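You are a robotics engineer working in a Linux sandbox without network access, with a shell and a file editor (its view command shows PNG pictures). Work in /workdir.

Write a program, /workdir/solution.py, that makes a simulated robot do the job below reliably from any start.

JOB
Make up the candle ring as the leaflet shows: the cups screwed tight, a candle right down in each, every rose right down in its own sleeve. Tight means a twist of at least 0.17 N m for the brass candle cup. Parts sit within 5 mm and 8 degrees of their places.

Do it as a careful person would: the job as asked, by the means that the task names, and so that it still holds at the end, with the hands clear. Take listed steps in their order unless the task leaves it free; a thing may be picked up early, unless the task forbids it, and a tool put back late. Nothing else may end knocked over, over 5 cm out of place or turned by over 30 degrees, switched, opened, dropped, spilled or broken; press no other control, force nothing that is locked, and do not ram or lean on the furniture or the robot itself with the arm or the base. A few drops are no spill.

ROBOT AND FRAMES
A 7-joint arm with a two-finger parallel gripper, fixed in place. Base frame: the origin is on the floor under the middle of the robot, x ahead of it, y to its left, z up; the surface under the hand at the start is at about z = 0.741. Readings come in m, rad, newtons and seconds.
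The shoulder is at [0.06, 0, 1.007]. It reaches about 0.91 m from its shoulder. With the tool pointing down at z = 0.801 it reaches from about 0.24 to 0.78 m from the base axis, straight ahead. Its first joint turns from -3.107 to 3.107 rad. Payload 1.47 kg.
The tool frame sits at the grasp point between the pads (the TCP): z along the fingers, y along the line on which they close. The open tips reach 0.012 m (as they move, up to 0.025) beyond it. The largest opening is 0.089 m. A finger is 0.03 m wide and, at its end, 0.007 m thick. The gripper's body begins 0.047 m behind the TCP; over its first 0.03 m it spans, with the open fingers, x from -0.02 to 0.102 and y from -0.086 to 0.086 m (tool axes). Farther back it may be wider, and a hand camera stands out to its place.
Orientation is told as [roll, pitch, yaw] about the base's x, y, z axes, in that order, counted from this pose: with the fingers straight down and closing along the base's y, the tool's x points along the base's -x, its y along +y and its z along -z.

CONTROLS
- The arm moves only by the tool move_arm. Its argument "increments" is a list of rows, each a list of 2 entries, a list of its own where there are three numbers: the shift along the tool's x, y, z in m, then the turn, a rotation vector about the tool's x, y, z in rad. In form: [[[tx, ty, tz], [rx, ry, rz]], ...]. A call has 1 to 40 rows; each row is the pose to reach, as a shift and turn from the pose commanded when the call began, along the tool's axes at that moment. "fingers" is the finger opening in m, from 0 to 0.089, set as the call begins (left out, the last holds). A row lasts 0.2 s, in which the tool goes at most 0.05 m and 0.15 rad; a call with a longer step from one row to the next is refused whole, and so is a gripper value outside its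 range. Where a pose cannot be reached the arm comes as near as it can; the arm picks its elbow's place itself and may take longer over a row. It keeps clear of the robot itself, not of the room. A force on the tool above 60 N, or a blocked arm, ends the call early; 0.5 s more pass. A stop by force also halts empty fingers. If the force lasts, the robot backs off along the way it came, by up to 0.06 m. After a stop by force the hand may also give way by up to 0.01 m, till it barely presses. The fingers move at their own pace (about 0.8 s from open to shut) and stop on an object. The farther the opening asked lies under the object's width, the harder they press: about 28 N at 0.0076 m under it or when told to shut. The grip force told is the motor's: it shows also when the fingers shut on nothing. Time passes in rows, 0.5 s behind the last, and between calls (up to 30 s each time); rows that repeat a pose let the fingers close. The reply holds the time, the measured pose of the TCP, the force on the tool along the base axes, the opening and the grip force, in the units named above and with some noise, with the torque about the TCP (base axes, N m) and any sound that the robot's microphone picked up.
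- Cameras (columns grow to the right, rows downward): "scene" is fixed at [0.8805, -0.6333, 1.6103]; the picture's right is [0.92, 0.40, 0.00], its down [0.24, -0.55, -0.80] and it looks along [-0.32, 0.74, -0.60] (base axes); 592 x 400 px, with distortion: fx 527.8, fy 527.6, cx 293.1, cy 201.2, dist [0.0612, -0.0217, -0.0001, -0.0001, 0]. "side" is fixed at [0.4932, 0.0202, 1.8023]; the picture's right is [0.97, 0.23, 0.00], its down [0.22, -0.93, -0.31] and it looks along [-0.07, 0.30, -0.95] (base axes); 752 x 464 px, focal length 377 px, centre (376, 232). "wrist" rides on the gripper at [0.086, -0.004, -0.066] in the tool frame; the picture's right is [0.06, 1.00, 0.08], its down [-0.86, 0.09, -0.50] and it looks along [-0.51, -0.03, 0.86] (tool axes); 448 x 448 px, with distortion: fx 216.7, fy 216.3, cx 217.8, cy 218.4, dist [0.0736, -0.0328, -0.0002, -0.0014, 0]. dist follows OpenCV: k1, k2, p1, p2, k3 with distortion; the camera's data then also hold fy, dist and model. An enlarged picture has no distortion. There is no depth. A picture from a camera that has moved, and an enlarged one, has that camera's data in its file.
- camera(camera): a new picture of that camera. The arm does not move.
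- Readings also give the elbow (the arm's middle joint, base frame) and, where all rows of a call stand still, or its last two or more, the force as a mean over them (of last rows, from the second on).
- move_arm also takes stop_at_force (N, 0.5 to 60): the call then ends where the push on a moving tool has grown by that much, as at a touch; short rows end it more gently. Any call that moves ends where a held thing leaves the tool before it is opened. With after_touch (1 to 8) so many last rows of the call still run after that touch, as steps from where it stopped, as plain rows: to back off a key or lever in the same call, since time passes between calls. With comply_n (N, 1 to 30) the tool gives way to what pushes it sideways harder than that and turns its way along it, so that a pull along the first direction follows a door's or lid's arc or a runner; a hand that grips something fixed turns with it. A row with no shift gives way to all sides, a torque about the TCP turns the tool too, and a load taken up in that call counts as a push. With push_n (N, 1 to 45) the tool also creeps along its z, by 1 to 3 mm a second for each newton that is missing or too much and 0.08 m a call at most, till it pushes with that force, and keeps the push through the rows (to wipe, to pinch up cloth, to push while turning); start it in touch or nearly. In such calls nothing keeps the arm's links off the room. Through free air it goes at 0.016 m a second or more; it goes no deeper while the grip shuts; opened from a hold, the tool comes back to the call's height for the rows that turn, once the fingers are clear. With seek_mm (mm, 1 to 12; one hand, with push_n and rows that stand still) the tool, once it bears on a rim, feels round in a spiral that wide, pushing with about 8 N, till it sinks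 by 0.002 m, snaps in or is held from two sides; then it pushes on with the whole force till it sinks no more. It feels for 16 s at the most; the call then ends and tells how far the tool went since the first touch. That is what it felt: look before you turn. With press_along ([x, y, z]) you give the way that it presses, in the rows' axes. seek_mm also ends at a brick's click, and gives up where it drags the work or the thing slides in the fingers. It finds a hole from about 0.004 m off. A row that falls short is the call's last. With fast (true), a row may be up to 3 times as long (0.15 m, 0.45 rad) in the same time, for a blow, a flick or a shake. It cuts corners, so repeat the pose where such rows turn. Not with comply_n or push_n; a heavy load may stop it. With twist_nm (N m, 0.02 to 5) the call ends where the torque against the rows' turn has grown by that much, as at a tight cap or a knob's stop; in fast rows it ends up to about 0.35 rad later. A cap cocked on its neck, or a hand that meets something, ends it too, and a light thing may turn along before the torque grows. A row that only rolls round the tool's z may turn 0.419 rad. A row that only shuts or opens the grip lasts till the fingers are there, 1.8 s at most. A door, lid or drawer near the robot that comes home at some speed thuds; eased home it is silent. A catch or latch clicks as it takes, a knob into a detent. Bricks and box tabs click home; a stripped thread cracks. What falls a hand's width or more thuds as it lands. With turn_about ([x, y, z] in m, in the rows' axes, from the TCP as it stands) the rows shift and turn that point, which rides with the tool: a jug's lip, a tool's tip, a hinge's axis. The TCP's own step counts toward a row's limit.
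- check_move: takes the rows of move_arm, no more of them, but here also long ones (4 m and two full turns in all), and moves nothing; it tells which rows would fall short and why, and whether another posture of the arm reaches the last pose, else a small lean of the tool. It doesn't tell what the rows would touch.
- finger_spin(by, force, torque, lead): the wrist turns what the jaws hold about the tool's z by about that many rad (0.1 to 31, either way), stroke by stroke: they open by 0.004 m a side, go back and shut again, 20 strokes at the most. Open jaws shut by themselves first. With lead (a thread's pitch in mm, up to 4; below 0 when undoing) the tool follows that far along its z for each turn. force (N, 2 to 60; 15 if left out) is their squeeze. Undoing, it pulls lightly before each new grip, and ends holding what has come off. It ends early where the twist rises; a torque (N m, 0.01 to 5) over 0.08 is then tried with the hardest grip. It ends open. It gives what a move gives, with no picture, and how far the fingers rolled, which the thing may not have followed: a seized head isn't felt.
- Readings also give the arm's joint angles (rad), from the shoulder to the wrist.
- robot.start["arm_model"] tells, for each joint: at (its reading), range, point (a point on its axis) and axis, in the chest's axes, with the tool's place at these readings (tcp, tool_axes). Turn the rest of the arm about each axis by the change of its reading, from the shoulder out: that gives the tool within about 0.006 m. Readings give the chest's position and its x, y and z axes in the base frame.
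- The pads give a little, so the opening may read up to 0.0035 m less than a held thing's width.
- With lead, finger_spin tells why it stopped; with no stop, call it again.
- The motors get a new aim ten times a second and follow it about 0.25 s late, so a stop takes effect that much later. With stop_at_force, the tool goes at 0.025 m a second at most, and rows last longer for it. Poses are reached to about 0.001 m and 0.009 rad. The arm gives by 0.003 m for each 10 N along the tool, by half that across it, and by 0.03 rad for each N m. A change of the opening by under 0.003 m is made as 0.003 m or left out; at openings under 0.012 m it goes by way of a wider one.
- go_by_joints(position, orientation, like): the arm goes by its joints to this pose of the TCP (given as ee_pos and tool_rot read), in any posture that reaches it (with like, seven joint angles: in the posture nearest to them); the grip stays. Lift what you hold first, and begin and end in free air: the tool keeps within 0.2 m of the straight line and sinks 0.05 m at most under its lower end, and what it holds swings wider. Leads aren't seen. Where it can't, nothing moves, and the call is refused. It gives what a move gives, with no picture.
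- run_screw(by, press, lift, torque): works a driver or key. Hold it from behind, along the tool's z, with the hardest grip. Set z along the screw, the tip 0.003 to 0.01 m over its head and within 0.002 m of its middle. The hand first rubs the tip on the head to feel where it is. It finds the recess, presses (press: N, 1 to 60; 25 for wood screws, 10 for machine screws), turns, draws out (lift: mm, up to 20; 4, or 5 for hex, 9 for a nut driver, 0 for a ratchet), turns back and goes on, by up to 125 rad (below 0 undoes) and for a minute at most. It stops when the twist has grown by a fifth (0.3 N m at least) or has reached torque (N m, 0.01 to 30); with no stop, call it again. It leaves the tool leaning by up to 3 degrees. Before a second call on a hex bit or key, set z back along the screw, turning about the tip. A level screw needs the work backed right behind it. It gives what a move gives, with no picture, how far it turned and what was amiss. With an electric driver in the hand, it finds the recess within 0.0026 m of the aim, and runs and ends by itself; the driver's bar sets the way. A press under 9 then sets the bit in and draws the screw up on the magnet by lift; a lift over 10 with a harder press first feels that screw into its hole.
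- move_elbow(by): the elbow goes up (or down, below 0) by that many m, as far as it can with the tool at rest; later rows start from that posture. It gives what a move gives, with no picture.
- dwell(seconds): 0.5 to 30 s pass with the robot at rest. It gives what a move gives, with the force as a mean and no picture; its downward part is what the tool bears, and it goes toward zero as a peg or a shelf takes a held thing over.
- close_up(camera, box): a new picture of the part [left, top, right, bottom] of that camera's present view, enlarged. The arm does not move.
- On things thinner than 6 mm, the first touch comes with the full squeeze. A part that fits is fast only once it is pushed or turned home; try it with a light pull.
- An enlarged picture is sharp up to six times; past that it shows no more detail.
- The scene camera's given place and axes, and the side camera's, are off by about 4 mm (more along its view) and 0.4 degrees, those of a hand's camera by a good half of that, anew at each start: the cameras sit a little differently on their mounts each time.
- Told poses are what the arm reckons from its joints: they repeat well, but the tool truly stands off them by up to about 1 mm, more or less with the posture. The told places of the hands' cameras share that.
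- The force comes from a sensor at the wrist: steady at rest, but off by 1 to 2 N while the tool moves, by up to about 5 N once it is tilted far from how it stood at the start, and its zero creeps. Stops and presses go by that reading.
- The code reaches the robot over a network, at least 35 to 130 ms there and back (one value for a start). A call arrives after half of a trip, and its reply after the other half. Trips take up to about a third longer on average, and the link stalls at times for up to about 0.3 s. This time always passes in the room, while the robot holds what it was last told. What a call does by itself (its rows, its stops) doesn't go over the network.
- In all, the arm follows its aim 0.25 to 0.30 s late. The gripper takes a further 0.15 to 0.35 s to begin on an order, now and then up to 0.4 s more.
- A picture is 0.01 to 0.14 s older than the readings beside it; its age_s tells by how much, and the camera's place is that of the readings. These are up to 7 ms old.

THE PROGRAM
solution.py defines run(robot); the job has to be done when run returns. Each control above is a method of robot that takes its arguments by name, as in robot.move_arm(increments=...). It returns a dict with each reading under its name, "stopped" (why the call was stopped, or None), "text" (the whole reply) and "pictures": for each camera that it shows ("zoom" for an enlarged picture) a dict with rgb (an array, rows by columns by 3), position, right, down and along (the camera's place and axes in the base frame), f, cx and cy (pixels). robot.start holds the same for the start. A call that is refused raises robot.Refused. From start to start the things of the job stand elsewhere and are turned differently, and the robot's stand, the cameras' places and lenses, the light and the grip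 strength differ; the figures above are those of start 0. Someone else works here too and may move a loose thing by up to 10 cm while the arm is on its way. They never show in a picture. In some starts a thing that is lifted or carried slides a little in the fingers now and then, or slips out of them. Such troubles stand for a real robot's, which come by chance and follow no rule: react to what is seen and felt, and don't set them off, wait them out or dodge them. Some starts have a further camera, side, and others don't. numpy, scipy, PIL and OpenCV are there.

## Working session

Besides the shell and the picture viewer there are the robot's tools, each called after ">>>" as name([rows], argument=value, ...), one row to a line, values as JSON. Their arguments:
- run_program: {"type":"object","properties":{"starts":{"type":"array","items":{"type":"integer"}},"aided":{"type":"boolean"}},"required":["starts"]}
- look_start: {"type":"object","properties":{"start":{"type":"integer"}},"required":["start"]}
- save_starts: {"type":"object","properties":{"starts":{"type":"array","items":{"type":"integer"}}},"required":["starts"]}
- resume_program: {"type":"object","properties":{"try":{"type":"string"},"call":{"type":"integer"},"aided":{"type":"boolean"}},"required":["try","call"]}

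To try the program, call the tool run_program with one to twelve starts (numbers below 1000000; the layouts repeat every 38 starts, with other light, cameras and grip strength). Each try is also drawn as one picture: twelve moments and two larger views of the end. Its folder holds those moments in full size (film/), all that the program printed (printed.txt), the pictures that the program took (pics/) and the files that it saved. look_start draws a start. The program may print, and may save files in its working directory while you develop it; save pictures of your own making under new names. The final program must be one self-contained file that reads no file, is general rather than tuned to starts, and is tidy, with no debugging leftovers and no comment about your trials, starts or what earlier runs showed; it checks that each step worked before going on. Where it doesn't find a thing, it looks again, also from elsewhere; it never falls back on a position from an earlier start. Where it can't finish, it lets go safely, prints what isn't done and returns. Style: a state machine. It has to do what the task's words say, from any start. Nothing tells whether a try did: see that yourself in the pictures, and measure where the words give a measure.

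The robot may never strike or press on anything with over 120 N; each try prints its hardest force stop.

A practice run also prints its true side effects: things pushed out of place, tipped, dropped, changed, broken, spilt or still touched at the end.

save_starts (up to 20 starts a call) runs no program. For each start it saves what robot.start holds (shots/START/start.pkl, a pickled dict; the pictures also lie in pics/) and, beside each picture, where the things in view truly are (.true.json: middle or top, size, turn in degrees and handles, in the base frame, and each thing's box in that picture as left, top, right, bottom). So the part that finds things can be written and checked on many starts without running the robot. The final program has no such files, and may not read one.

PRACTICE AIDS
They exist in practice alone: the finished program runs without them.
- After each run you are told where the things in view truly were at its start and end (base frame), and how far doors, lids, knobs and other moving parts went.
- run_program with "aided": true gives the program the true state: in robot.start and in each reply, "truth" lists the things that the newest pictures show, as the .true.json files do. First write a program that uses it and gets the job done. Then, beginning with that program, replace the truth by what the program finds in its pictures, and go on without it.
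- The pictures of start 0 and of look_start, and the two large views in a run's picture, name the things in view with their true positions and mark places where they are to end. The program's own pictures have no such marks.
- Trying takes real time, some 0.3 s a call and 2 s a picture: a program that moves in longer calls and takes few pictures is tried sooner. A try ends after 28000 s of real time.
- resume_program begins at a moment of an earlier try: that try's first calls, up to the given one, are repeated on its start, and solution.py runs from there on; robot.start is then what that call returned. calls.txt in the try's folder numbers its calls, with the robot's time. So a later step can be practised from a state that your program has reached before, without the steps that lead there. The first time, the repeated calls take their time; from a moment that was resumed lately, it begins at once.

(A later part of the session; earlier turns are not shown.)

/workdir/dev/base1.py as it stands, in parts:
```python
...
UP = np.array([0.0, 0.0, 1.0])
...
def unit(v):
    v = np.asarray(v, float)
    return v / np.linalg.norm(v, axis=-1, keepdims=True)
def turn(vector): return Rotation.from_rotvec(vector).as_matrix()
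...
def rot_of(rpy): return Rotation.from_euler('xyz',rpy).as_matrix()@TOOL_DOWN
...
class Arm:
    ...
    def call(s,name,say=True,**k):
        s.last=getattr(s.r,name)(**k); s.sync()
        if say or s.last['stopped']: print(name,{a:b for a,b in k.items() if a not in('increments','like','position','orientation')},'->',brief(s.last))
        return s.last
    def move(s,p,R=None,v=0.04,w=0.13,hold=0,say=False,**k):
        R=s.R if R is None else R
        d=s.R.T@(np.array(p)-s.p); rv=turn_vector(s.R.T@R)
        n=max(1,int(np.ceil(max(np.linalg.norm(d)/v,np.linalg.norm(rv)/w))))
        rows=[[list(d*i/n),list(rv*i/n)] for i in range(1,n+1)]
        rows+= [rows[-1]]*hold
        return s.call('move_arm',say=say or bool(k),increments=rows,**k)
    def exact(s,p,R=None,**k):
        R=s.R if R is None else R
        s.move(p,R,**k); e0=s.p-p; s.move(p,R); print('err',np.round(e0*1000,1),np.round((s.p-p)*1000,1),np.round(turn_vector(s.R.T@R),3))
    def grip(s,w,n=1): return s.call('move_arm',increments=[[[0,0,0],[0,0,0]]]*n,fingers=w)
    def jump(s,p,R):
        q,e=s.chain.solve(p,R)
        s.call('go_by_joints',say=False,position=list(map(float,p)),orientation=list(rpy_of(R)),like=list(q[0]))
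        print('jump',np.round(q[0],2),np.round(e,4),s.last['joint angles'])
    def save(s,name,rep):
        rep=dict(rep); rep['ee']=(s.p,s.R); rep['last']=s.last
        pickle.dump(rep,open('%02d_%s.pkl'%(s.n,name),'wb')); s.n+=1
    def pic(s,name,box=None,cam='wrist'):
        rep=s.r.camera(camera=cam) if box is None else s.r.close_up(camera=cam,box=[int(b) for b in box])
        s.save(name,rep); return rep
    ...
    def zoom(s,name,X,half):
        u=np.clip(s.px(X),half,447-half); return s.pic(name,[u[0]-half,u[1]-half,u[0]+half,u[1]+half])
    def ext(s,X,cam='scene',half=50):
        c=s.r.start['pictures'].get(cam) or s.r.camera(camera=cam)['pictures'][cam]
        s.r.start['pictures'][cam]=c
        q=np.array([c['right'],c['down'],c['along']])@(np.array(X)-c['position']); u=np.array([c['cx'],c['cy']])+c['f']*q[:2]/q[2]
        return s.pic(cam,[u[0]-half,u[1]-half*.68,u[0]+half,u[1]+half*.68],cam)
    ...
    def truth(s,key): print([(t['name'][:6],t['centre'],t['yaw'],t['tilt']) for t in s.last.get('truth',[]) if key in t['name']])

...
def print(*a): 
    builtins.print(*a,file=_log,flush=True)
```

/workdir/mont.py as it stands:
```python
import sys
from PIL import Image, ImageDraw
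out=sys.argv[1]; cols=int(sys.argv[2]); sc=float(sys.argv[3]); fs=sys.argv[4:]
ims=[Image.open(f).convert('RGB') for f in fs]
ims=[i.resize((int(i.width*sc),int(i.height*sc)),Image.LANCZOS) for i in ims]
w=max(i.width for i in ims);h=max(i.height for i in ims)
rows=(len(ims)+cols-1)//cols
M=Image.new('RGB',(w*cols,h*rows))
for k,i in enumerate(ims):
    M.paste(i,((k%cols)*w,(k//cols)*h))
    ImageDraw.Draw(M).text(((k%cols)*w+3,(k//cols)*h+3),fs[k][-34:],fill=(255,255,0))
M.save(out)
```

>>> resume_program(try="runs/006_start0", call=27, aided=true)

```text
start 0: the program ran to its end; ended at 116 s after 23 calls; force stops 0; side effects: none; picture: runs/008_start0/film.png
truly, at the start (base frame, m): vine candle ring middle [0.426, 0.332, 0.777], turned 133.0 degrees; cream taper candle middle [0.538, 0.207, 0.809], turned -86.0 degrees; cream taper candle middle [0.591, 0.163, 0.809], turned 178.0 degrees; cream taper candle middle [0.645, 0.12, 0.809], turned -66.0 degrees; pink rose pick middle [0.229, 0.635, 0.76], turned 128.0 degrees; yellow rose pick middle [0.034, 0.51, 0.76], turned -163.0 degrees; purple rose pick middle [0.344, 0.568, 0.76], turned -11.0 degrees; purple rose pick middle [0.104, 0.363, 0.76], turned 54.0 degrees; yellow rose pick middle [0.268, 0.498, 0.76], turned 63.0 degrees; pink rose pick middle [0.148, 0.658, 0.76], turned 175.0 degrees; brass candle cup middle [0.504, 0.141, 0.76], turned -122.0 degrees; brass candle cup middle [0.546, 0.089, 0.76], turned -57.0 degrees; brass candle cup middle [0.606, -0.024, 0.76], turned -62.0 degrees; candle block middle [0.591, 0.163, 0.756], turned -39.0 degrees
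truly, at the end (base frame, m): vine candle ring middle [0.426, 0.331, 0.777], turned 133.0 degrees; cream taper candle middle [0.538, 0.207, 0.809], turned -86.0 degrees; cream taper candle middle [0.591, 0.163, 0.809], turned 178.0 degrees; cream taper candle middle [0.645, 0.12, 0.809], turned -66.0 degrees; pink rose pick middle [0.229, 0.635, 0.76], turned 128.0 degrees; yellow rose pick middle [0.034, 0.51, 0.76], turned -163.0 degrees; purple rose pick middle [0.344, 0.568, 0.76], turned -11.0 degrees; purple rose pick middle [0.104, 0.363, 0.76], turned 54.0 degrees; yellow rose pick middle [0.268, 0.498, 0.76], turned 63.0 degrees; pink rose pick middle [0.148, 0.658, 0.76], turned 175.0 degrees; brass candle cup middle [0.504, 0.141, 0.76], turned -122.0 degrees; brass candle cup middle [0.546, 0.089, 0.76], turned -57.0 degrees; brass candle cup middle [0.354, 0.263, 0.815], turned -166.0 degrees; candle block middle [0.591, 0.163, 0.756], turned -39.0 degrees
```

```bash
cd /workdir; d=$(ls -d runs/* | tail -1); cat $d/log.txt
```

```text
move_arm {'fingers': 0} -> 94.8 [0.3541,0.2626,0.8403] [0.0,0.007,0.049] [0.1,2.0,0.0] [0.02,-0.02,0.02] 0.0252 28.1
move_arm {'push_n': 4, 'twist_nm': 0.1} -> 97.6 [0.354,0.2626,0.84] [-0.002,0.004,-1.419] [-0.3,0.7,0.1] [0.02,-0.07,-0.12] 0.0252 28.1 stopped in row 11: the torque grew by the amount asked; the commanded pose is now the measured one
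stopped in row 11: the torque grew by the amount asked; the commanded pose is now the measured one
move_arm {} -> 98.4 [0.354,0.2626,0.84] [-0.002,0.005,-1.44] [-0.1,0.1,-0.1] [0.01,-0.04,0.13] 0.0252 27.7
move_arm {} -> 99.2 [0.354,0.2626,0.84] [-0.002,0.005,-1.469] [0.0,0.0,-0.1] [0.0,-0.01,0.15] 0.0252 28.0
move_arm {} -> 100.0 [0.354,0.2626,0.84] [-0.002,0.005,-1.497] [-0.1,0.0,-0.1] [-0.01,-0.02,0.16] 0.0252 27.6
move_arm {} -> 100.8 [0.354,0.2626,0.84] [-0.002,0.003,-1.527] [-0.1,-0.1,-0.1] [-0.01,-0.01,0.17] 0.0252 27.6
move_arm {} -> 101.6 [0.354,0.2626,0.84] [-0.002,0.003,-1.557] [0.0,0.1,-0.2] [-0.02,0.0,0.15] 0.0252 27.0
move_arm {} -> 102.4 [0.354,0.2626,0.84] [-0.002,0.003,-1.585] [0.0,-0.1,-0.3] [0.0,0.0,0.18] 0.0252 27.7
move_arm {} -> 103.2 [0.354,0.2626,0.84] [-0.002,0.004,-1.615] [0.1,-0.3,-0.1] [-0.01,-0.01,0.4] 0.0252 27.3
move_arm {} -> 104.1 [0.354,0.2629,0.84] [-0.002,0.003,-1.639] [0.2,0.0,-0.2] [0.01,-0.01,0.54] 0.0257 28.1
move_arm {} -> 104.9 [0.354,0.2629,0.84] [-0.002,0.004,-1.669] [-0.1,0.1,-0.1] [0.0,-0.03,0.43] 0.0257 27.4
move_arm {} -> 105.7 [0.354,0.2631,0.84] [-0.002,0.004,-1.704] [-0.1,0.1,-0.2] [-0.01,-0.04,0.38] 0.026 28.4
move_arm {} -> 106.6 [0.354,0.2632,0.84] [0.0,0.003,-1.735] [0.1,-0.1,0.0] [0.02,0.0,0.36] 0.026 27.7
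move_arm {} -> 107.4 [0.3541,0.2633,0.84] [0.0,0.004,-1.759] [0.0,0.0,0.0] [0.02,-0.02,0.33] 0.026 27.6
move_arm {} -> 108.2 [0.354,0.263,0.84] [-0.002,0.004,-1.796] [-0.3,-0.1,0.1] [0.0,0.0,0.32] 0.026 28.0
move_arm {} -> 109.2 [0.3541,0.2631,0.84] [-0.002,0.003,-1.822] [0.1,0.2,0.0] [-0.02,0.01,0.31] 0.026 27.9
move_arm {'fingers': 0.05} -> 110.6 [0.3541,0.2631,0.84] [-0.002,0.003,-1.831] [0.0,0.2,0.0] [-0.02,0.0,0.0] 0.0503 0.1
[('brass ', [0.504, 0.141, 0.76], -122.0, 0), ('brass ', [0.546, 0.089, 0.76], -57.0, 0), ('brass ', [0.354, 0.263, 0.815], -166.0, 0)]
[('vine c', [0.426, 0.331, 0.777], 133.0, 0)]
```

```bash
cd /workdir; cat > dev/stat.py <<'E'
import json,glob,sys,os,pickle
import numpy as np
for s in map(int,sys.argv[1:]):
    th={}
    for f in glob.glob(f'shots/{s}/pics/*.true.json'):
        for t in json.load(open(f))['things']:
            th[(t['name'],tuple(t['centre']))]=t
    if not th: continue
    d=pickle.load(open(f'shots/{s}/start.pkl','rb')); w=d['pictures']['wrist']
    T=list(th.values()); ring=[t for t in T if t['name']=='vine candle ring'][0]
    rr=lambda k:[round(float(np.hypot(t['centre'][0]-.06,t['centre'][1])),2) for t in T if t['name'].endswith(k)]
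    print(s,ring['centre'][:2],ring['size'][::2],ring['foot_top_z'][0],'rose',[t['tilt'] for t in T if t['name'].endswith('rose pick')],min(rr('pick')),max(rr('pick')),'cup',[t['tilt'] for t in T if 'cup' in t['name']],max(rr('cup')),'cand',max(rr('candle')),'cam',(w['position']-d['ee_pos']).round(3),w['along'].round(2),w['f'])
E
mv dev/stat.py dev/stats_.py; python3 dev/stats_.py $(seq 0 19)
cat > dev/e1.py <<'E'
def run(robot):
    A=Arm(robot)
    cal,S,(cx,cy,rad)=pickle.load(open('/workdir/v/cal0.pkl','rb'))
    A.cp=A.cp+A.cR@cal[:3]; A.cR=A.cR@turn(cal[3:])
    A.move(A.p+[0,0,0.1])
    a=np.radians(55); th=np.radians(144); s=np.array([np.cos(th),np.sin(th),0])
    z=np.sin(a)*s-np.cos(a)*UP; x=np.cos(a)*s+np.sin(a)*UP; R=np.c_[x,np.cross(z,x),z]
    C=np.array([0.104,0.363,0.7595]); H=C-0.018*s; hl=np.array([-0.003,0,0.012]); P=H-R@hl
    tip=R.T@(C+0.0325*s-P)
    A.jump(P+[0,0,.25],R); A.grip(0.06)
    A.exact(P+[0,0,.06],R); A.pic('r')
    A.move(P,R,stop_at_force=3); A.pic('r'); A.zoom('r',C,70)
    for w in (0.042,0.038,0.034,0.03,0):
        A.grip(w)
    A.zoom('r',C,70); A.ext(C); A.ext(C,'side',63)
    A.move(P+[0,0,.25],R);A.zoom('r',C+[0,0,.25],70)
    th=np.radians(-30); h=np.array([np.cos(th),np.sin(th),0])
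    z=np.cos(a)*h-np.sin(a)*UP; x=-np.sin(a)*h-np.cos(a)*UP; R=np.c_[x,np.cross(z,x),z]
    T=S[2]; P=T-R@tip
    A.jump(P+[0,0,.12],R); A.exact(P+[0,0,.01],R); A.pic('r'); A.zoom('r',T,60); A.ext(T); A.ext(T+[0,0,.05],half=100)
    A.move(P-[0,0,.045],R,v=0.002,stop_at_force=3); A.zoom('r',T,60); A.ext(T); print(P)
E
cat dev/base1.py dev/e1.py > solution.py
```

```text
0 [0.426, 0.332] [0.259, 0.072] 0.741 rose [90, 90, 90, 90, 90, 90] 0.37 0.66 cup [0, 0, 0] 0.55 cand 0.6 cam [-0.085 -0.005  0.068] [ 0.51 -0.04 -0.86] 216.7
1 [0.474, 0.271] [0.318, 0.073] 0.801 rose [0, 0, 0, 0, 0, 0] 0.3 0.68 cup [0, 0, 0] 0.6 cand 0.7 cam [-0.089 -0.002  0.065] [ 0.53 -0.   -0.85] 200.9
2 [0.373, 0.336] [0.277, 0.069] 0.731 rose [0, 0, 0, 68, 0, 0] 0.31 0.69 cup [0, 0, 0] 0.52 cand 0.63 cam [-0.084  0.003  0.067] [ 0.47  0.05 -0.88] 191.7
3 [0.457, -0.159] [0.265, 0.071] 0.713 rose [90, 90, 90, 90, 90, 90] 0.26 0.59 cup [0, 0, 0] 0.68 cand 0.63 cam [-0.091 -0.002  0.07 ] [ 0.55 -0.03 -0.83] 181.6
4 [0.437, -0.036] [0.28, 0.086] 0.738 rose [90, 90, 90, 90, 90, 7] 0.25 0.56 cup [0, 0, 0] 0.47 cand 0.59 cam [-0.092 -0.002  0.068] [ 0.52 -0.03 -0.85] 179.4
6 [0.425, 0.398] [0.287, 0.075] 0.796 rose [0, 0, 0, 0, 0, 0] 0.39 0.76 cup [0, 0, 0] 0.54 cand 0.68 cam [-0.089  0.003  0.068] [ 0.59  0.04 -0.81] 215.5
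7 [0.588, 0.332] [0.249, 0.063] 0.689 rose [0, 0, 0, 0, 0, 0] 0.42 0.72 cup [0, 0, 0] 0.62 cand 0.7 cam [-0.089 -0.001  0.068] [ 0.51  0.01 -0.86] 210.9
8 [0.57, 0.074] [0.268, 0.071] 0.735 rose [0, 0, 0, 0, 0, 0] 0.32 0.7 cup [0, 0, 0] 0.54 cand 0.68 cam [-0.084 -0.003  0.066] [ 0.48 -0.04 -0.88] 204.0
9 [0.527, 0.04] [0.279, 0.07] 0.741 rose [0, 0, 0, 0, 0, 0] 0.41 0.72 cup [0, 0, 0] 0.74 cand 0.69 cam [-0.083 -0.004  0.065] [ 0.5  -0.07 -0.86] 191.4
10 [0.419, -0.119] [0.245, 0.068] 0.684 rose [90, 90, 90, 90, 90, 90] 0.19 0.51 cup [0, 0, 0] 0.49 cand 0.58 cam [-0.087 -0.001  0.068] [ 0.57  0.04 -0.82] 196.4
11 [0.482, 0.27] [0.272, 0.078] 0.666 rose [90, 90, 90, 90, 90, 90] 0.37 0.71 cup [0, 0, 0] 0.51 cand 0.69 cam [-0.091 -0.005  0.069] [ 0.49  0.01 -0.87] 194.9
12 [0.42, -0.172] [0.302, 0.074] 0.7 rose [0, 0, 0, 0, 0, 0] 0.19 0.56 cup [0, 0, 0] 0.55 cand 0.64 cam [-0.086  0.005  0.069] [ 0.48 -0.03 -0.87] 169.9
13 [0.349, 0.291] [0.254, 0.065] 0.656 rose [0, 0, 0, 0, 0, 0] 0.32 0.57 cup [0, 0, 0] 0.49 cand 0.56 cam [-0.091  0.003  0.069] [ 0.45 -0.02 -0.89] 165.5
15 [0.511, -0.093] [0.261, 0.077] 0.755 rose [90, 90, 90, 90, 90, 90] 0.3 0.56 cup [0, 0, 0] 0.65 cand 0.74 cam [-0.083 -0.001  0.069] [ 0.51 -0.03 -0.86] 165.4
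16 [0.456, 0.096] [0.299, 0.079] 0.81 rose [0, 0, 0, 0, 0, 0] 0.46 0.76 cup [0, 0, 0] 0.52 cand 0.62 cam [-0.088  0.003  0.068] [ 0.44 -0.05 -0.9 ] 198.8
17 [0.411, 0.341] [0.268, 0.068] 0.611 rose [0, 0, 0, 31, 0, 0] 0.37 0.7 cup [0, 0, 0] 0.52 cand 0.59 cam [-0.089  0.006  0.07 ] [ 0.45 -0.01 -0.89] 180.2
18 [0.452, -0.141] [0.271, 0.074] 0.729 rose [90, 90, 90, 90, 90, 90] 0.27 0.6 cup [0, 0, 0] 0.54 cand 0.74 cam [-0.086 -0.005  0.07 ] [ 0.48  0.05 -0.88] 168.3
19 [0.451, 0.215] [0.289, 0.066] 0.651 rose [0, 0, 0, 0, 0, 0] 0.4 0.7 cup [0, 0, 0] 0.64 cand 0.75 cam [-0.092 -0.001  0.069] [ 0.52  0.04 -0.85] 191.3
```

>>> run_program(starts=[0], aided=true)

```text
start 0: the program ran to its end; ended at 27 s after 30 calls; force stops 0; side effects: ring rose is still touched; picture: runs/009_start0/film.png
truly, at the start (base frame, m): vine candle ring middle [0.426, 0.332, 0.777], turned 133.0 degrees; cream taper candle middle [0.538, 0.207, 0.809], turned -86.0 degrees; cream taper candle middle [0.591, 0.163, 0.809], turned 178.0 degrees; cream taper candle middle [0.645, 0.12, 0.809], turned -66.0 degrees; pink rose pick middle [0.229, 0.635, 0.76], turned 128.0 degrees; yellow rose pick middle [0.034, 0.51, 0.76], turned -163.0 degrees; purple rose pick middle [0.344, 0.568, 0.76], turned -11.0 degrees; purple rose pick middle [0.104, 0.363, 0.76], turned 54.0 degrees; yellow rose pick middle [0.268, 0.498, 0.76], turned 63.0 degrees; pink rose pick middle [0.148, 0.658, 0.76], turned 175.0 degrees; brass candle cup middle [0.504, 0.141, 0.76], turned -122.0 degrees; brass candle cup middle [0.546, 0.089, 0.76], turned -57.0 degrees; brass candle cup middle [0.606, -0.024, 0.76], turned -62.0 degrees; candle block middle [0.591, 0.163, 0.756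], turned -39.0 degrees
truly, at the end (base frame, m):
```

```bash
cd /workdir; d=$(ls -d runs/* | tail -1); cat $d/log.txt; python3 mont.py v/m.png 4 0.75 $(ls $d/pics/*.png | tail -n 12)
```

```text
jump [ 0.83 -0.45 -0.    2.55  0.98  1.37 -2.07] [0.] [0.824, -0.452, 0.002, 2.543, 0.977, 1.37, -2.061]
move_arm {'fingers': 0.06} -> 5.3 [0.1251,0.3474,1.019] [-0.008,0.958,-0.637] [-0.3,0.2,-0.8] [0.05,0.03,0.01] 0.06 0.0
err [ 0.4  1.2 -0.8] [-0.5 -0.6  0.2] [ 0.001 -0.002  0.003]
move_arm {'stop_at_force': 3} -> 10.8 [0.1259,0.3483,0.7691] [-0.002,0.955,-0.628] [-0.4,0.5,-1.0] [0.02,0.04,0.03] 0.06 0.1
move_arm {'fingers': 0.042} -> 12.2 [0.1258,0.3482,0.7691] [-0.002,0.955,-0.628] [-0.3,0.3,-1.0] [0.04,0.04,0.02] 0.042 0.0
move_arm {'fingers': 0.038} -> 13.2 [0.1258,0.3482,0.7692] [-0.002,0.955,-0.628] [-0.4,0.3,-0.8] [0.03,0.02,0.01] 0.0381 0.1
move_arm {'fingers': 0.034} -> 14.2 [0.1259,0.3482,0.7692] [-0.002,0.955,-0.628] [-0.3,0.3,-0.7] [0.02,0.02,0.02] 0.0364 5.1
move_arm {'fingers': 0.03} -> 15.5 [0.1259,0.3482,0.7692] [-0.002,0.955,-0.628] [-0.3,0.2,-0.7] [0.03,0.04,0.01] 0.0364 18.4
move_arm {'fingers': 0} -> 16.8 [0.1259,0.3482,0.7692] [-0.002,0.955,-0.628] [-0.3,0.3,-0.8] [0.03,0.04,0.02] 0.0364 27.0
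jump [ 1.21 -0.14  0.    2.2  -0.64  1.26 -1.15] [0.] [1.213, -0.147, -0.002, 2.208, -0.639, 1.258, -1.154]
err [ 0.5 -0.3  0.2] [-0.8  0.3 -0.1] [-0.003  0.002  0.001]
move_arm {'stop_at_force': 3} -> 26.3 [0.3182,0.3284,0.8721] [0.003,-0.606,-0.525] [-0.5,-0.3,0.8] [0.04,-0.01,0.02] 0.0364 27.0 stopped in row 7: the force on the tool changed by as much as was asked; the commanded pose now lies on the row's line,as far along as the tool got
[0.3183623  0.32826424 0.8715613 ]
```

View /workdir/v/m.png

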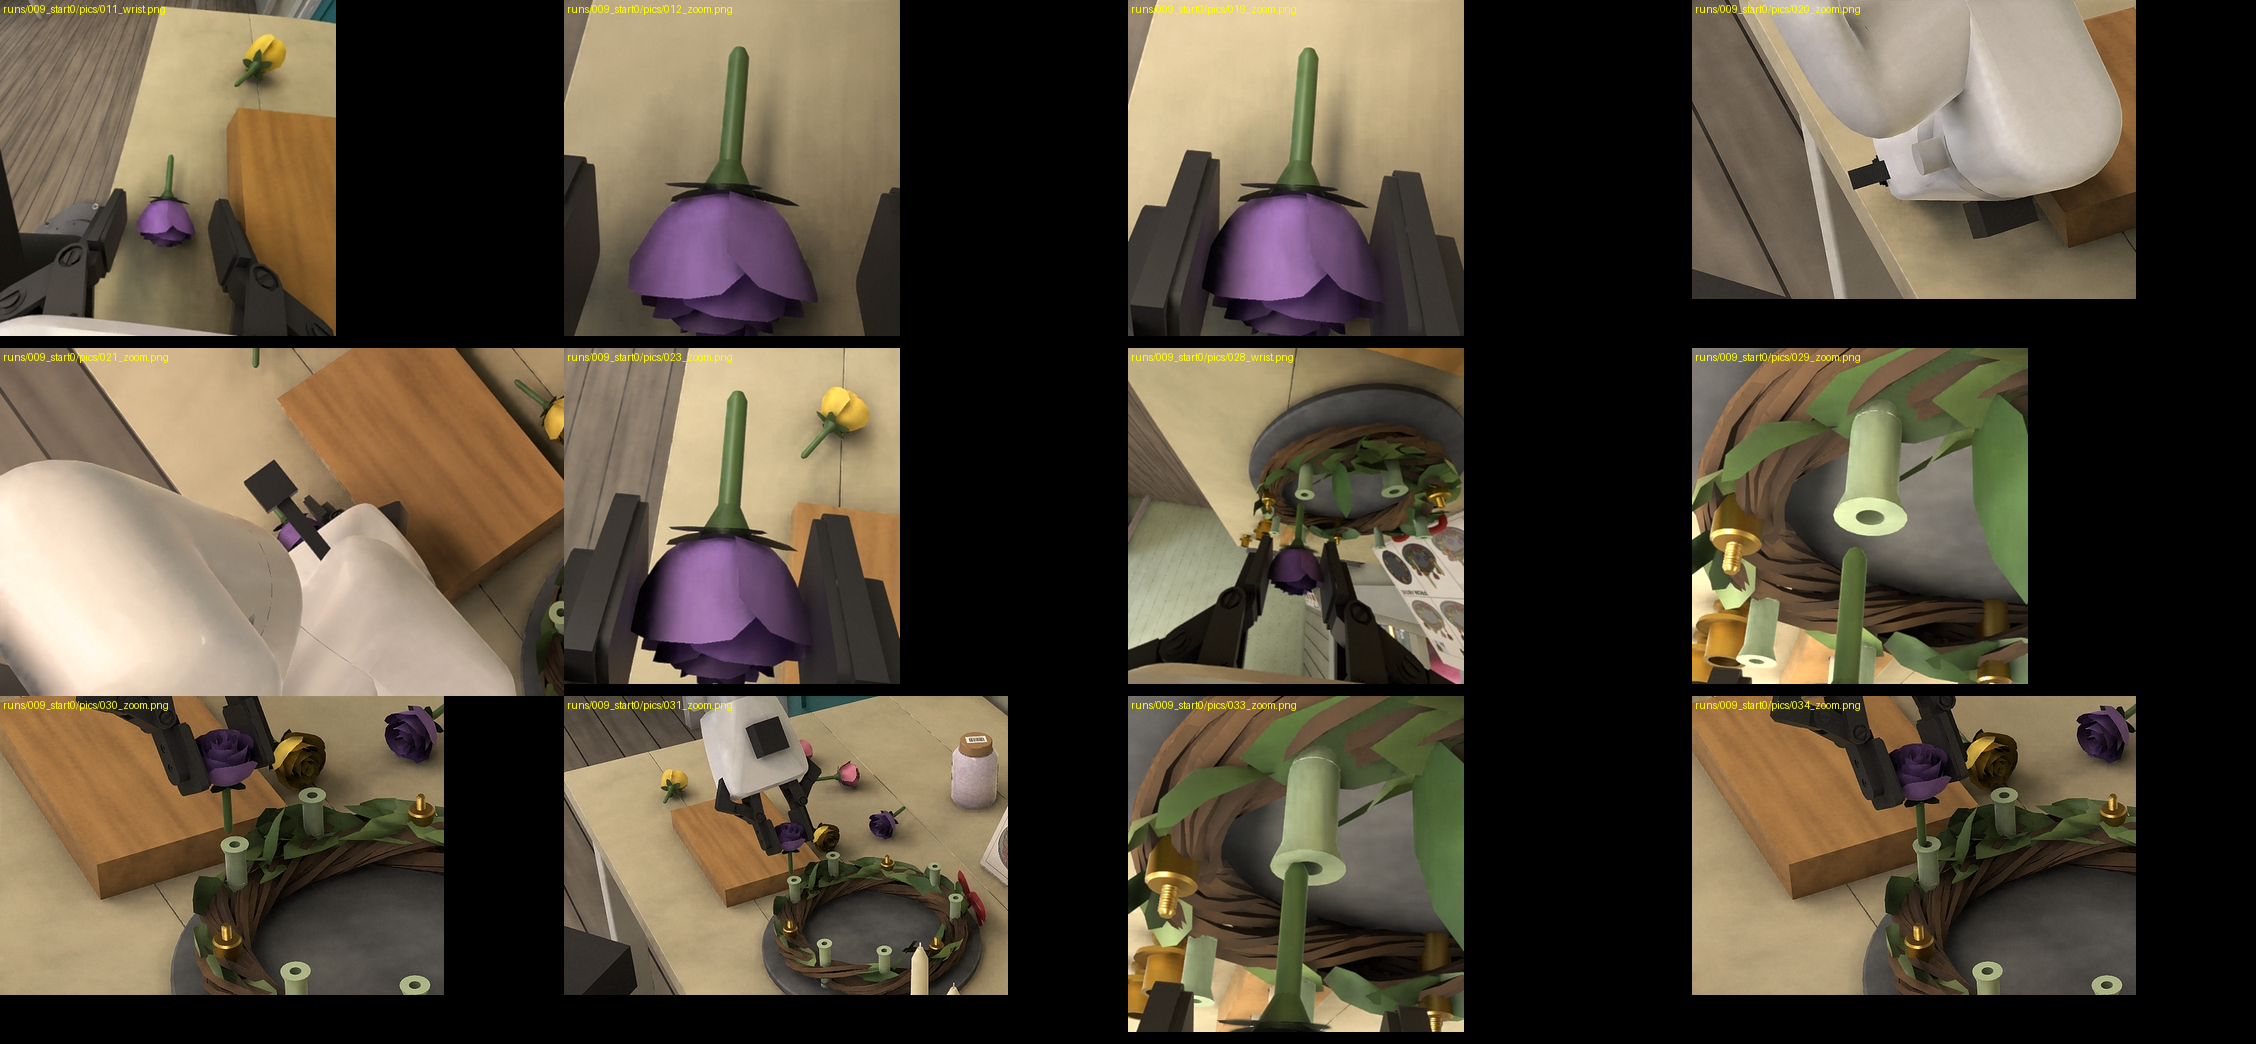

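```bash
cd /workdir; cat > dev/t2.py <<'E'
import sys; sys.path.insert(0,'dev')
from base1 import *
from builtins import print
import glob
cal,S,_=pickle.load(open('v/cal0.pkl','rb'))
def proj(c,X,cal):
    B=np.c_[c['right'],c['down'],c['along']]
    q=(B@turn(cal[3:6])).T@(X-c['position']-B@cal[:3])
    return np.array([c['cx'],c['cy']])+c['f']*q[:2]/q[2], q[2]/c['f']*1000
fs=sorted(glob.glob('runs/009_start0/*_r.pkl')); print(fs)
v=pickle.load(open(fs[-2],'rb')); c=v['pictures']['zoom']; p,R=v['ee']
a=np.radians(55); tip=np.array([-0.003,0,0.012])+0.0505*np.array([np.cos(a),0,np.sin(a)])
for k in (cal,cal*0):
    print(proj(c,S[2],k),proj(c,p+R@tip,k))
print('seen',(1870-1692)/.75,(516-348)/.75,(1855-1692)/.75,(548-348)/.75)
print({k:x for k,x in c.items() if k!='rgb'})
E
python3 dev/t2.py
```

```text
['runs/009_start0/00_r.pkl', 'runs/009_start0/01_r.pkl', 'runs/009_start0/02_r.pkl', 'runs/009_start0/03_r.pkl', 'runs/009_start0/06_r.pkl', 'runs/009_start0/07_r.pkl', 'runs/009_start0/08_r.pkl', 'runs/009_start0/11_r.pkl']
(array([225.12529345, 223.0347635 ]), np.float64(0.17598374078218088)) (array([219.42239019, 270.98505641]), np.float64(0.17010421663691616))
(array([237.76201164, 202.69853154]), np.float64(0.1704998007453872)) (array([232.18131633, 251.63670798]), np.float64(0.1646642485517723))
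seen 237.33333333333334 224.0 217.33333333333334 266.6666666666667
{'position': array([0.2214, 0.3787, 0.8882]), 'right': array([ 0.4887,  0.8663, -0.1032]), 'down': array([ 0.4084, -0.1227,  0.9045]), 'along': array([ 0.7709, -0.4842, -0.4138]), 'f': 814.1, 'cx': 171.1, 'cy': 310.6, 'age_s': 0.013}
```

```bash
cd /workdir; cat > dev/e1.py <<'E'
def run(robot):
    A=Arm(robot)
    cal,S,(cx,cy,rad)=pickle.load(open('/workdir/v/cal0.pkl','rb')); T=S[2]
    d=list(A.R.T@-UP)
    A.call('move_arm',increments=[[[0,0,0],[0,0,0]]]*5,push_n=4,seek_mm=5,press_along=d); A.zoom('r',T,70); A.ext(T)
    for f in (4,8,12,16,20):
        A.call('move_arm',increments=[[[0,0,0],[0,0,0]]]*10,push_n=f,press_along=d); A.zoom('r',T,70)
    A.ext(T)
    A.grip(0.05); A.move(A.p+[0,0,.15]); A.ext(T); A.jump([0.6,0,1.05],rot_of([0,0,-1])); A.pic('s',cam='scene');A.move(A.p); A.truth('purple'); A.truth('ring')
E
cat dev/base1.py dev/e1.py > solution.py
```

```text
(no output)
```

>>> resume_program(try="runs/009_start0", call=30, aided=true)

```text
start 0: the program ran to its end; ended at 53 s after 22 calls; force stops 0; side effects: none; picture: runs/010_start0/film.png
truly, at the start (base frame, m): vine candle ring middle [0.426, 0.332, 0.777], turned 133.0 degrees; cream taper candle middle [0.538, 0.207, 0.809], turned -86.0 degrees; cream taper candle middle [0.591, 0.163, 0.809], turned 178.0 degrees; cream taper candle middle [0.645, 0.12, 0.809], turned -66.0 degrees; pink rose pick middle [0.229, 0.635, 0.76], turned 128.0 degrees; yellow rose pick middle [0.034, 0.51, 0.76], turned -163.0 degrees; purple rose pick middle [0.344, 0.568, 0.76], turned -11.0 degrees; purple rose pick middle [0.104, 0.363, 0.76], turned 54.0 degrees; yellow rose pick middle [0.268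, 0.498, 0.76], turned 63.0 degrees; pink rose pick middle [0.148, 0.658, 0.76], turned 175.0 degrees; brass candle cup middle [0.504, 0.141, 0.76], turned -122.0 degrees; brass candle cup middle [0.546, 0.089, 0.76], turned -57.0 degrees; brass candle cup middle [0.606, -0.024, 0.76], turned -62.0 degrees; candle block middle [0.591, 0.163, 0.756], turned -39.0 degrees
truly, at the end (base frame, m): vine candle ring middle [0.426, 0.332, 0.777], turned 133.0 degrees; cream taper candle middle [0.538, 0.207, 0.809], turned -86.0 degrees; cream taper candle middle [0.591, 0.163, 0.809], turned 178.0 degrees; cream taper candle middle [0.645, 0.12, 0.809], turned -66.0 degrees; pink rose pick middle [0.229, 0.635, 0.76], turned 128.0 degrees; yellow rose pick middle [0.034, 0.51, 0.76], turned -163.0 degrees; purple rose pick middle [0.344, 0.568, 0.76], turned -11.0 degrees; purple rose pick middle [0.327, 0.325, 0.822], turned 55.0 degrees; yellow rose pick middle [0.268, 0.498, 0.76], turned 63.0 degrees; pink rose pick middle [0.148, 0.658, 0.76], turned 175.0 degrees; brass candle cup middle [0.504, 0.141, 0.76], turned -122.0 degrees; brass candle cup middle [0.546, 0.089, 0.76], turned -57.0 degrees; brass candle cup middle [0.606, -0.024, 0.76], turned -62.0 degrees; candle block middle [0.591, 0.163, 0.756], turned -39.0 degrees
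```

```bash
cd /workdir; d=$(ls -d runs/* | tail -1); sed 's/.press_along.: \[[^]]*\]//' $d/log.txt; python3 mont.py v/m.png 5 0.6 $(ls $d/pics/*zoom.png | tail -n 9)
```

```text
move_arm {'push_n': 4, 'seek_mm': 5, } -> 33.2 [0.3194,0.3295,0.8475] [0.012,-0.623,-0.532] [-0.3,-0.3,0.6] [0.05,0.01,0.03] 0.0364 27.0 the tool went since the first touch: [0.0011,0.0011,-0.0246] stopped in row 5: it sank and bears again,or is held from two sides; the commanded pose is now the measured one
move_arm {'push_n': 4, } -> 36.0 [0.3196,0.3299,0.8475] [0.012,-0.625,-0.532] [-0.6,-1.1,2.9] [0.0,-0.01,0.02] 0.0364 27.0
move_arm {'push_n': 8, } -> 38.7 [0.3197,0.3304,0.8474] [0.01,-0.628,-0.532] [-1.8,-2.9,9.7] [-0.15,-0.01,0.0] 0.0364 27.1
move_arm {'push_n': 12, } -> 41.4 [0.3198,0.3307,0.8474] [0.01,-0.628,-0.532] [-1.9,-3.4,11.8] [-0.18,-0.02,0.0] 0.0364 27.0
move_arm {'push_n': 16, } -> 44.1 [0.3197,0.3309,0.8474] [0.01,-0.628,-0.532] [-3.2,-3.9,16.1] [-0.24,0.03,-0.02] 0.0364 26.5
move_arm {'push_n': 20, } -> 46.9 [0.3197,0.331,0.8474] [0.009,-0.63,-0.532] [-3.5,-4.9,18.5] [-0.29,0.03,-0.03] 0.0364 26.8
move_arm {'fingers': 0.05} -> 48.7 [0.3196,0.3309,0.8474] [0.009,-0.628,-0.532] [-0.3,-0.3,0.2] [0.05,0.0,0.03] 0.05 0.1
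jump [ 0.    0.21  0.    1.54 -0.    1.39 -2.14] [0.] [0.01, 0.218, -0.016, 1.532, 0.009, 1.395, -2.149]
[('purple', [0.344, 0.568, 0.76], -11.0, 90), ('purple', [0.327, 0.325, 0.822], 55.0, 4)]
[('vine c', [0.426, 0.332, 0.777], 133.0, 0)]
```

View /workdir/v/m.png

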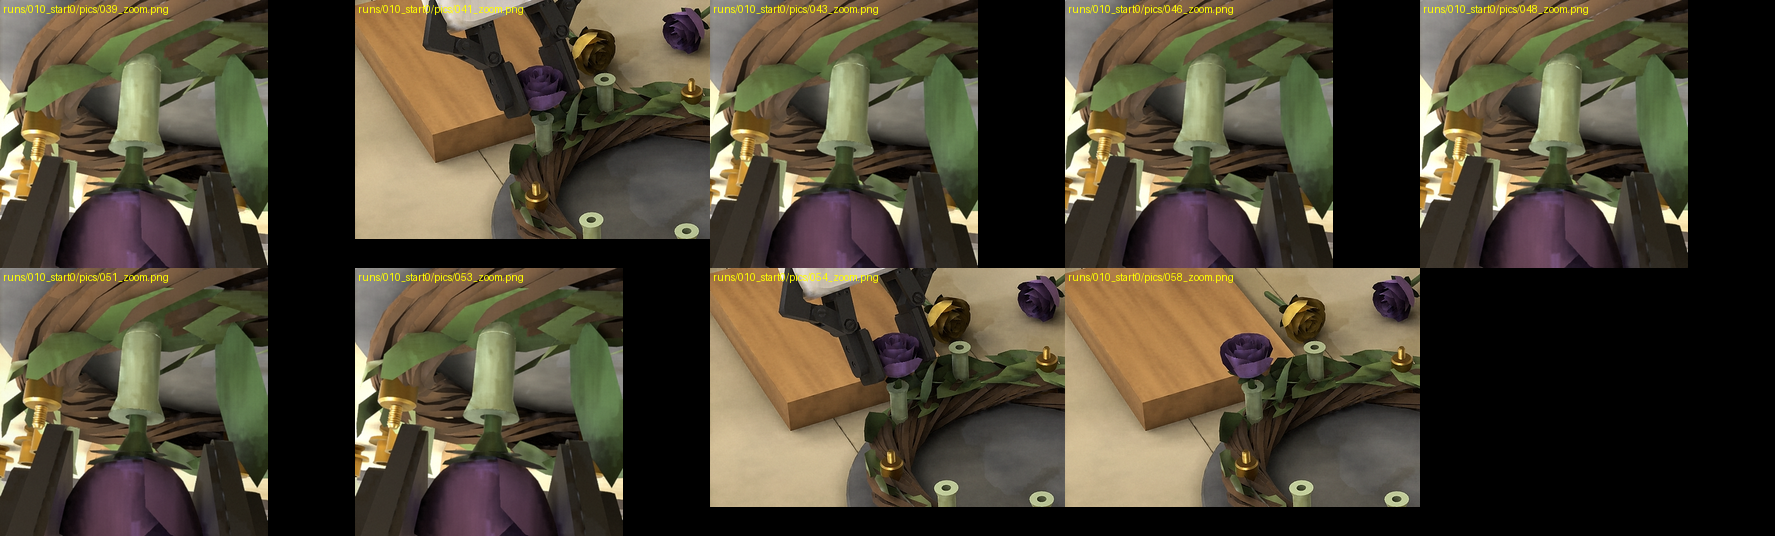

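```bash
cd /workdir; cat > dev/t3.py <<'E'
import pickle,json,glob,numpy as np,cv2
from PIL import Image
tiles=[]
for s in range(20):
    d=pickle.load(open(f'shots/{s}/start.pkl','rb')); c=d['pictures']['side']
    X,Y=np.meshgrid(np.arange(-.4,.95,.004),np.arange(.9,-.7,-.004))
    q=(np.stack([X,Y,X*0+.74],-1)-c['position'])@np.c_[c['right'],c['down'],c['along']]
    im=cv2.remap(c['rgb'],(c['cx']+c['f']*q[...,0]/q[...,2]).astype('f'),(c['cy']+c['f']*q[...,1]/q[...,2]).astype('f'),1)
    cv2.circle(im,(115,225),61,(255,0,0)); cv2.putText(im,str(s),(5,20),0,.7,(255,255,0),2); tiles.append(im)
Image.fromarray(np.vstack([np.hstack(tiles[i:i+5]) for i in range(0,20,5)])).save('v/m.png')
E
python3 dev/t3.py
```

```text
(no output)
```

View /workdir/v/m.png

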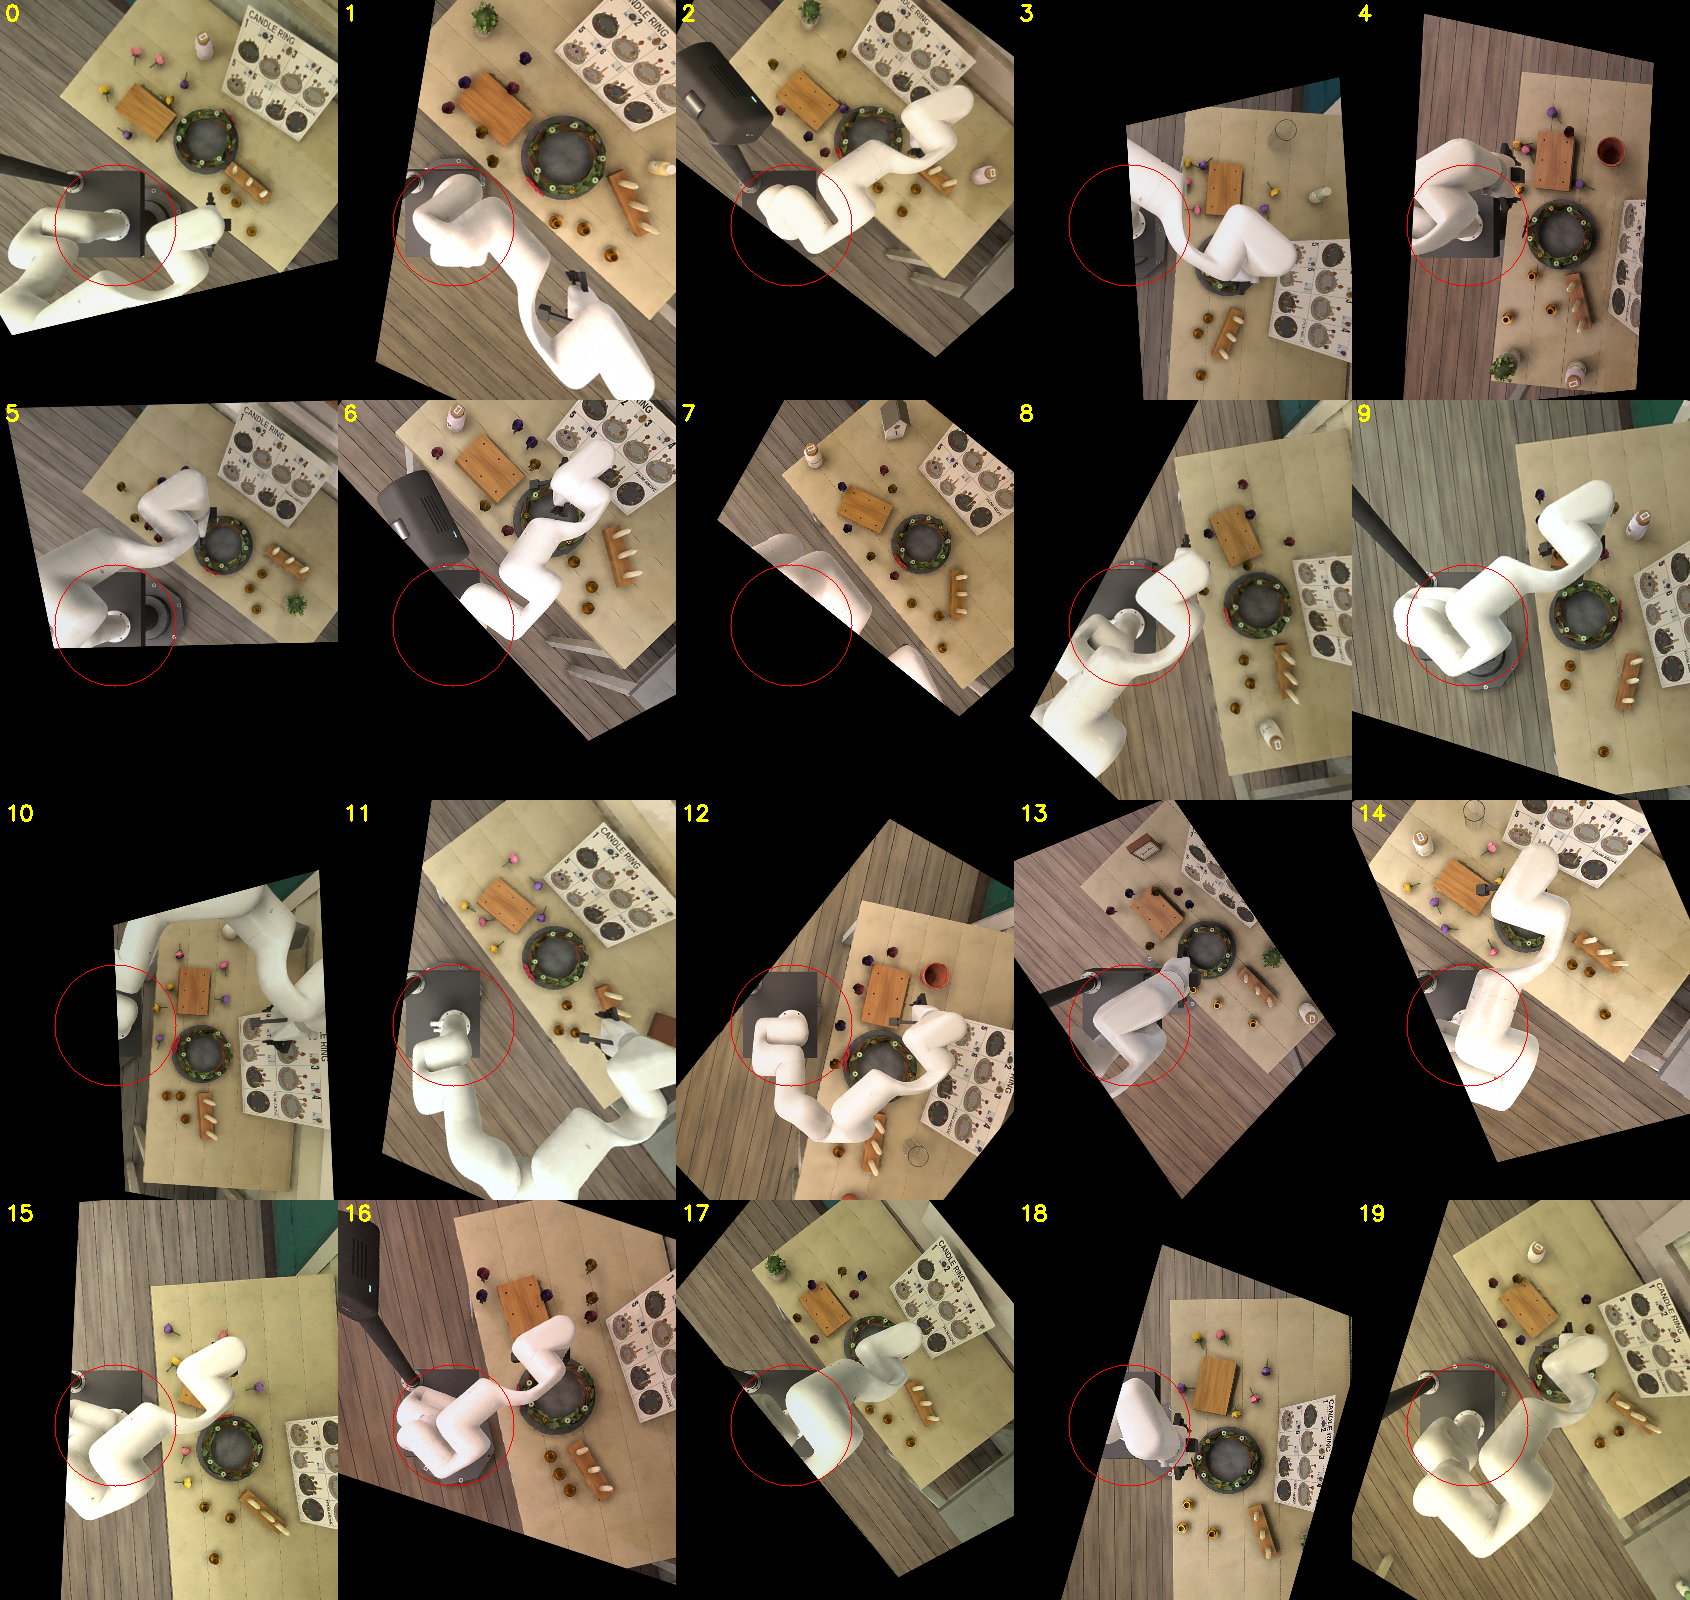

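```bash
cd /workdir; cat > dev/e1.py <<'E'
def run(robot):
    A=Arm(robot)
    A.move(A.p+[0,0,0.1])
    E=robot.start['pictures']['scene']['position']; P=np.array([0.58,-0.12,1.15]); d=unit(E-P)
    z=unit(-UP+d*d[2]); x=d; R=np.c_[x,np.cross(z,x),z]
    A.jump(P,R); A.ext(P-0.08*z,half=150)
    A.grip(0.045); A.ext(P-0.03*z,half=75)
    A.grip(0.015); A.ext(P-0.03*z,half=75)
    A.grip(0.045)
    A.jump(P,R@turn([0,0,1.5708])); A.ext(P-0.1*z,half=180); A.ext(P-0.03*z,half=90)
    print(A.pic('full',[0,0,448,448])['text'])
    print(A.r.close_up(camera='wrist',box=[10.5,10.5,60.2,200])['text'])
    print(A.r.check_move(increments=[[[0,0,.5],[0,0,0]]]))
    print(A.r.check_move(increments=[[[0,0,.01],[0,0,0]]]))
    print(A.move(A.p+[.4,0,0])['text'],A.last['stopped'])
    try: A.jump([0.1,0,0.8],rot_of([0,0,0]))
    except robot.Refused as e: print('refused',e)
E
cat dev/base1.py dev/e1.py > solution.py
cat > dev/t4.py <<'E'
import pickle,json,glob,numpy as np,cv2,sys
from PIL import Image
tiles=[]
for k,f in enumerate(sorted(glob.glob(sys.argv[1]+'/*scene.pkl'))):
    d=pickle.load(open(f,'rb')); c=d['pictures']['zoom']; p,R=d['ee']
    st=.0008 if k==3 else .0004
    u=(np.arange(560)-280)*st; w=(np.arange(450)-370)*st
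    X,Z=np.meshgrid(u,w)
    W=p+X[...,None]*R[:,1 if k<3 else 0]+Z[...,None]*R[:,2]
    q=(W-c['position'])@np.c_[c['right'],c['down'],c['along']]
    im=cv2.remap(c['rgb'],(c['cx']+c['f']*q[...,0]/q[...,2]).astype('f'),(c['cy']+c['f']*q[...,1]/q[...,2]).astype('f'),1)
    im=(255*(im/255.)**.6).astype('uint8'); o=im.copy()
    for i in range(5,560,25): cv2.line(o,(i,0),(i,450),(255,0,0) if i==280 else (0,255,255))
    for i in range(20,450,25): cv2.line(o,(0,i),(560,i),(255,0,0) if i==370 else (0,255,255))
    tiles.append(cv2.addWeighted(im,.7,o,.3,0))
tiles.append(tiles[0]*0)
Image.fromarray(np.vstack([np.hstack(tiles[i:i+3]) for i in (0,3)])).save('v/m.png')
E
```

```text
(no output)
```

>>> run_program(starts=[0], aided=true)

```text
start 0: the program ran to its end; ended at 16 s after 18 calls; force stops 0; side effects: none; picture: runs/011_start0/film.png
truly, at the start (base frame, m): vine candle ring middle [0.426, 0.332, 0.777], turned 133.0 degrees; cream taper candle middle [0.538, 0.207, 0.809], turned -86.0 degrees; cream taper candle middle [0.591, 0.163, 0.809], turned 178.0 degrees; cream taper candle middle [0.645, 0.12, 0.809], turned -66.0 degrees; pink rose pick middle [0.229, 0.635, 0.76], turned 128.0 degrees; yellow rose pick middle [0.034, 0.51, 0.76], turned -163.0 degrees; purple rose pick middle [0.344, 0.568, 0.76], turned -11.0 degrees; purple rose pick middle [0.104, 0.363, 0.76], turned 54.0 degrees; yellow rose pick middle [0.268, 0.498, 0.76], turned 63.0 degrees; pink rose pick middle [0.148, 0.658, 0.76], turned 175.0 degrees; brass candle cup middle [0.504, 0.141, 0.76], turned -122.0 degrees; brass candle cup middle [0.546, 0.089, 0.76], turned -57.0 degrees; brass candle cup middle [0.606, -0.024, 0.76], turned -62.0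 degrees; candle block middle [0.591, 0.163, 0.756], turned -39.0 degrees
truly, at the end (base frame, m): vine candle ring middle [0.426, 0.332, 0.777], turned 133.0 degrees; cream taper candle middle [0.538, 0.207, 0.809], turned -86.0 degrees; cream taper candle middle [0.591, 0.163, 0.809], turned 178.0 degrees; cream taper candle middle [0.645, 0.12, 0.809], turned -66.0 degrees; pink rose pick middle [0.229, 0.635, 0.76], turned 128.0 degrees; yellow rose pick middle [0.034, 0.51, 0.76], turned -163.0 degrees; purple rose pick middle [0.344, 0.568, 0.76], turned -11.0 degrees; purple rose pick middle [0.104, 0.363, 0.76], turned 54.0 degrees; yellow rose pick middle [0.268, 0.498, 0.76], turned 63.0 degrees; pink rose pick middle [0.148, 0.658, 0.76], turned 175.0 degrees; brass candle cup middle [0.504, 0.141, 0.76], turned -122.0 degrees; brass candle cup middle [0.546, 0.089, 0.76], turned -57.0 degrees; brass candle cup middle [0.606, -0.024, 0.76], turned -62.0 degrees
```

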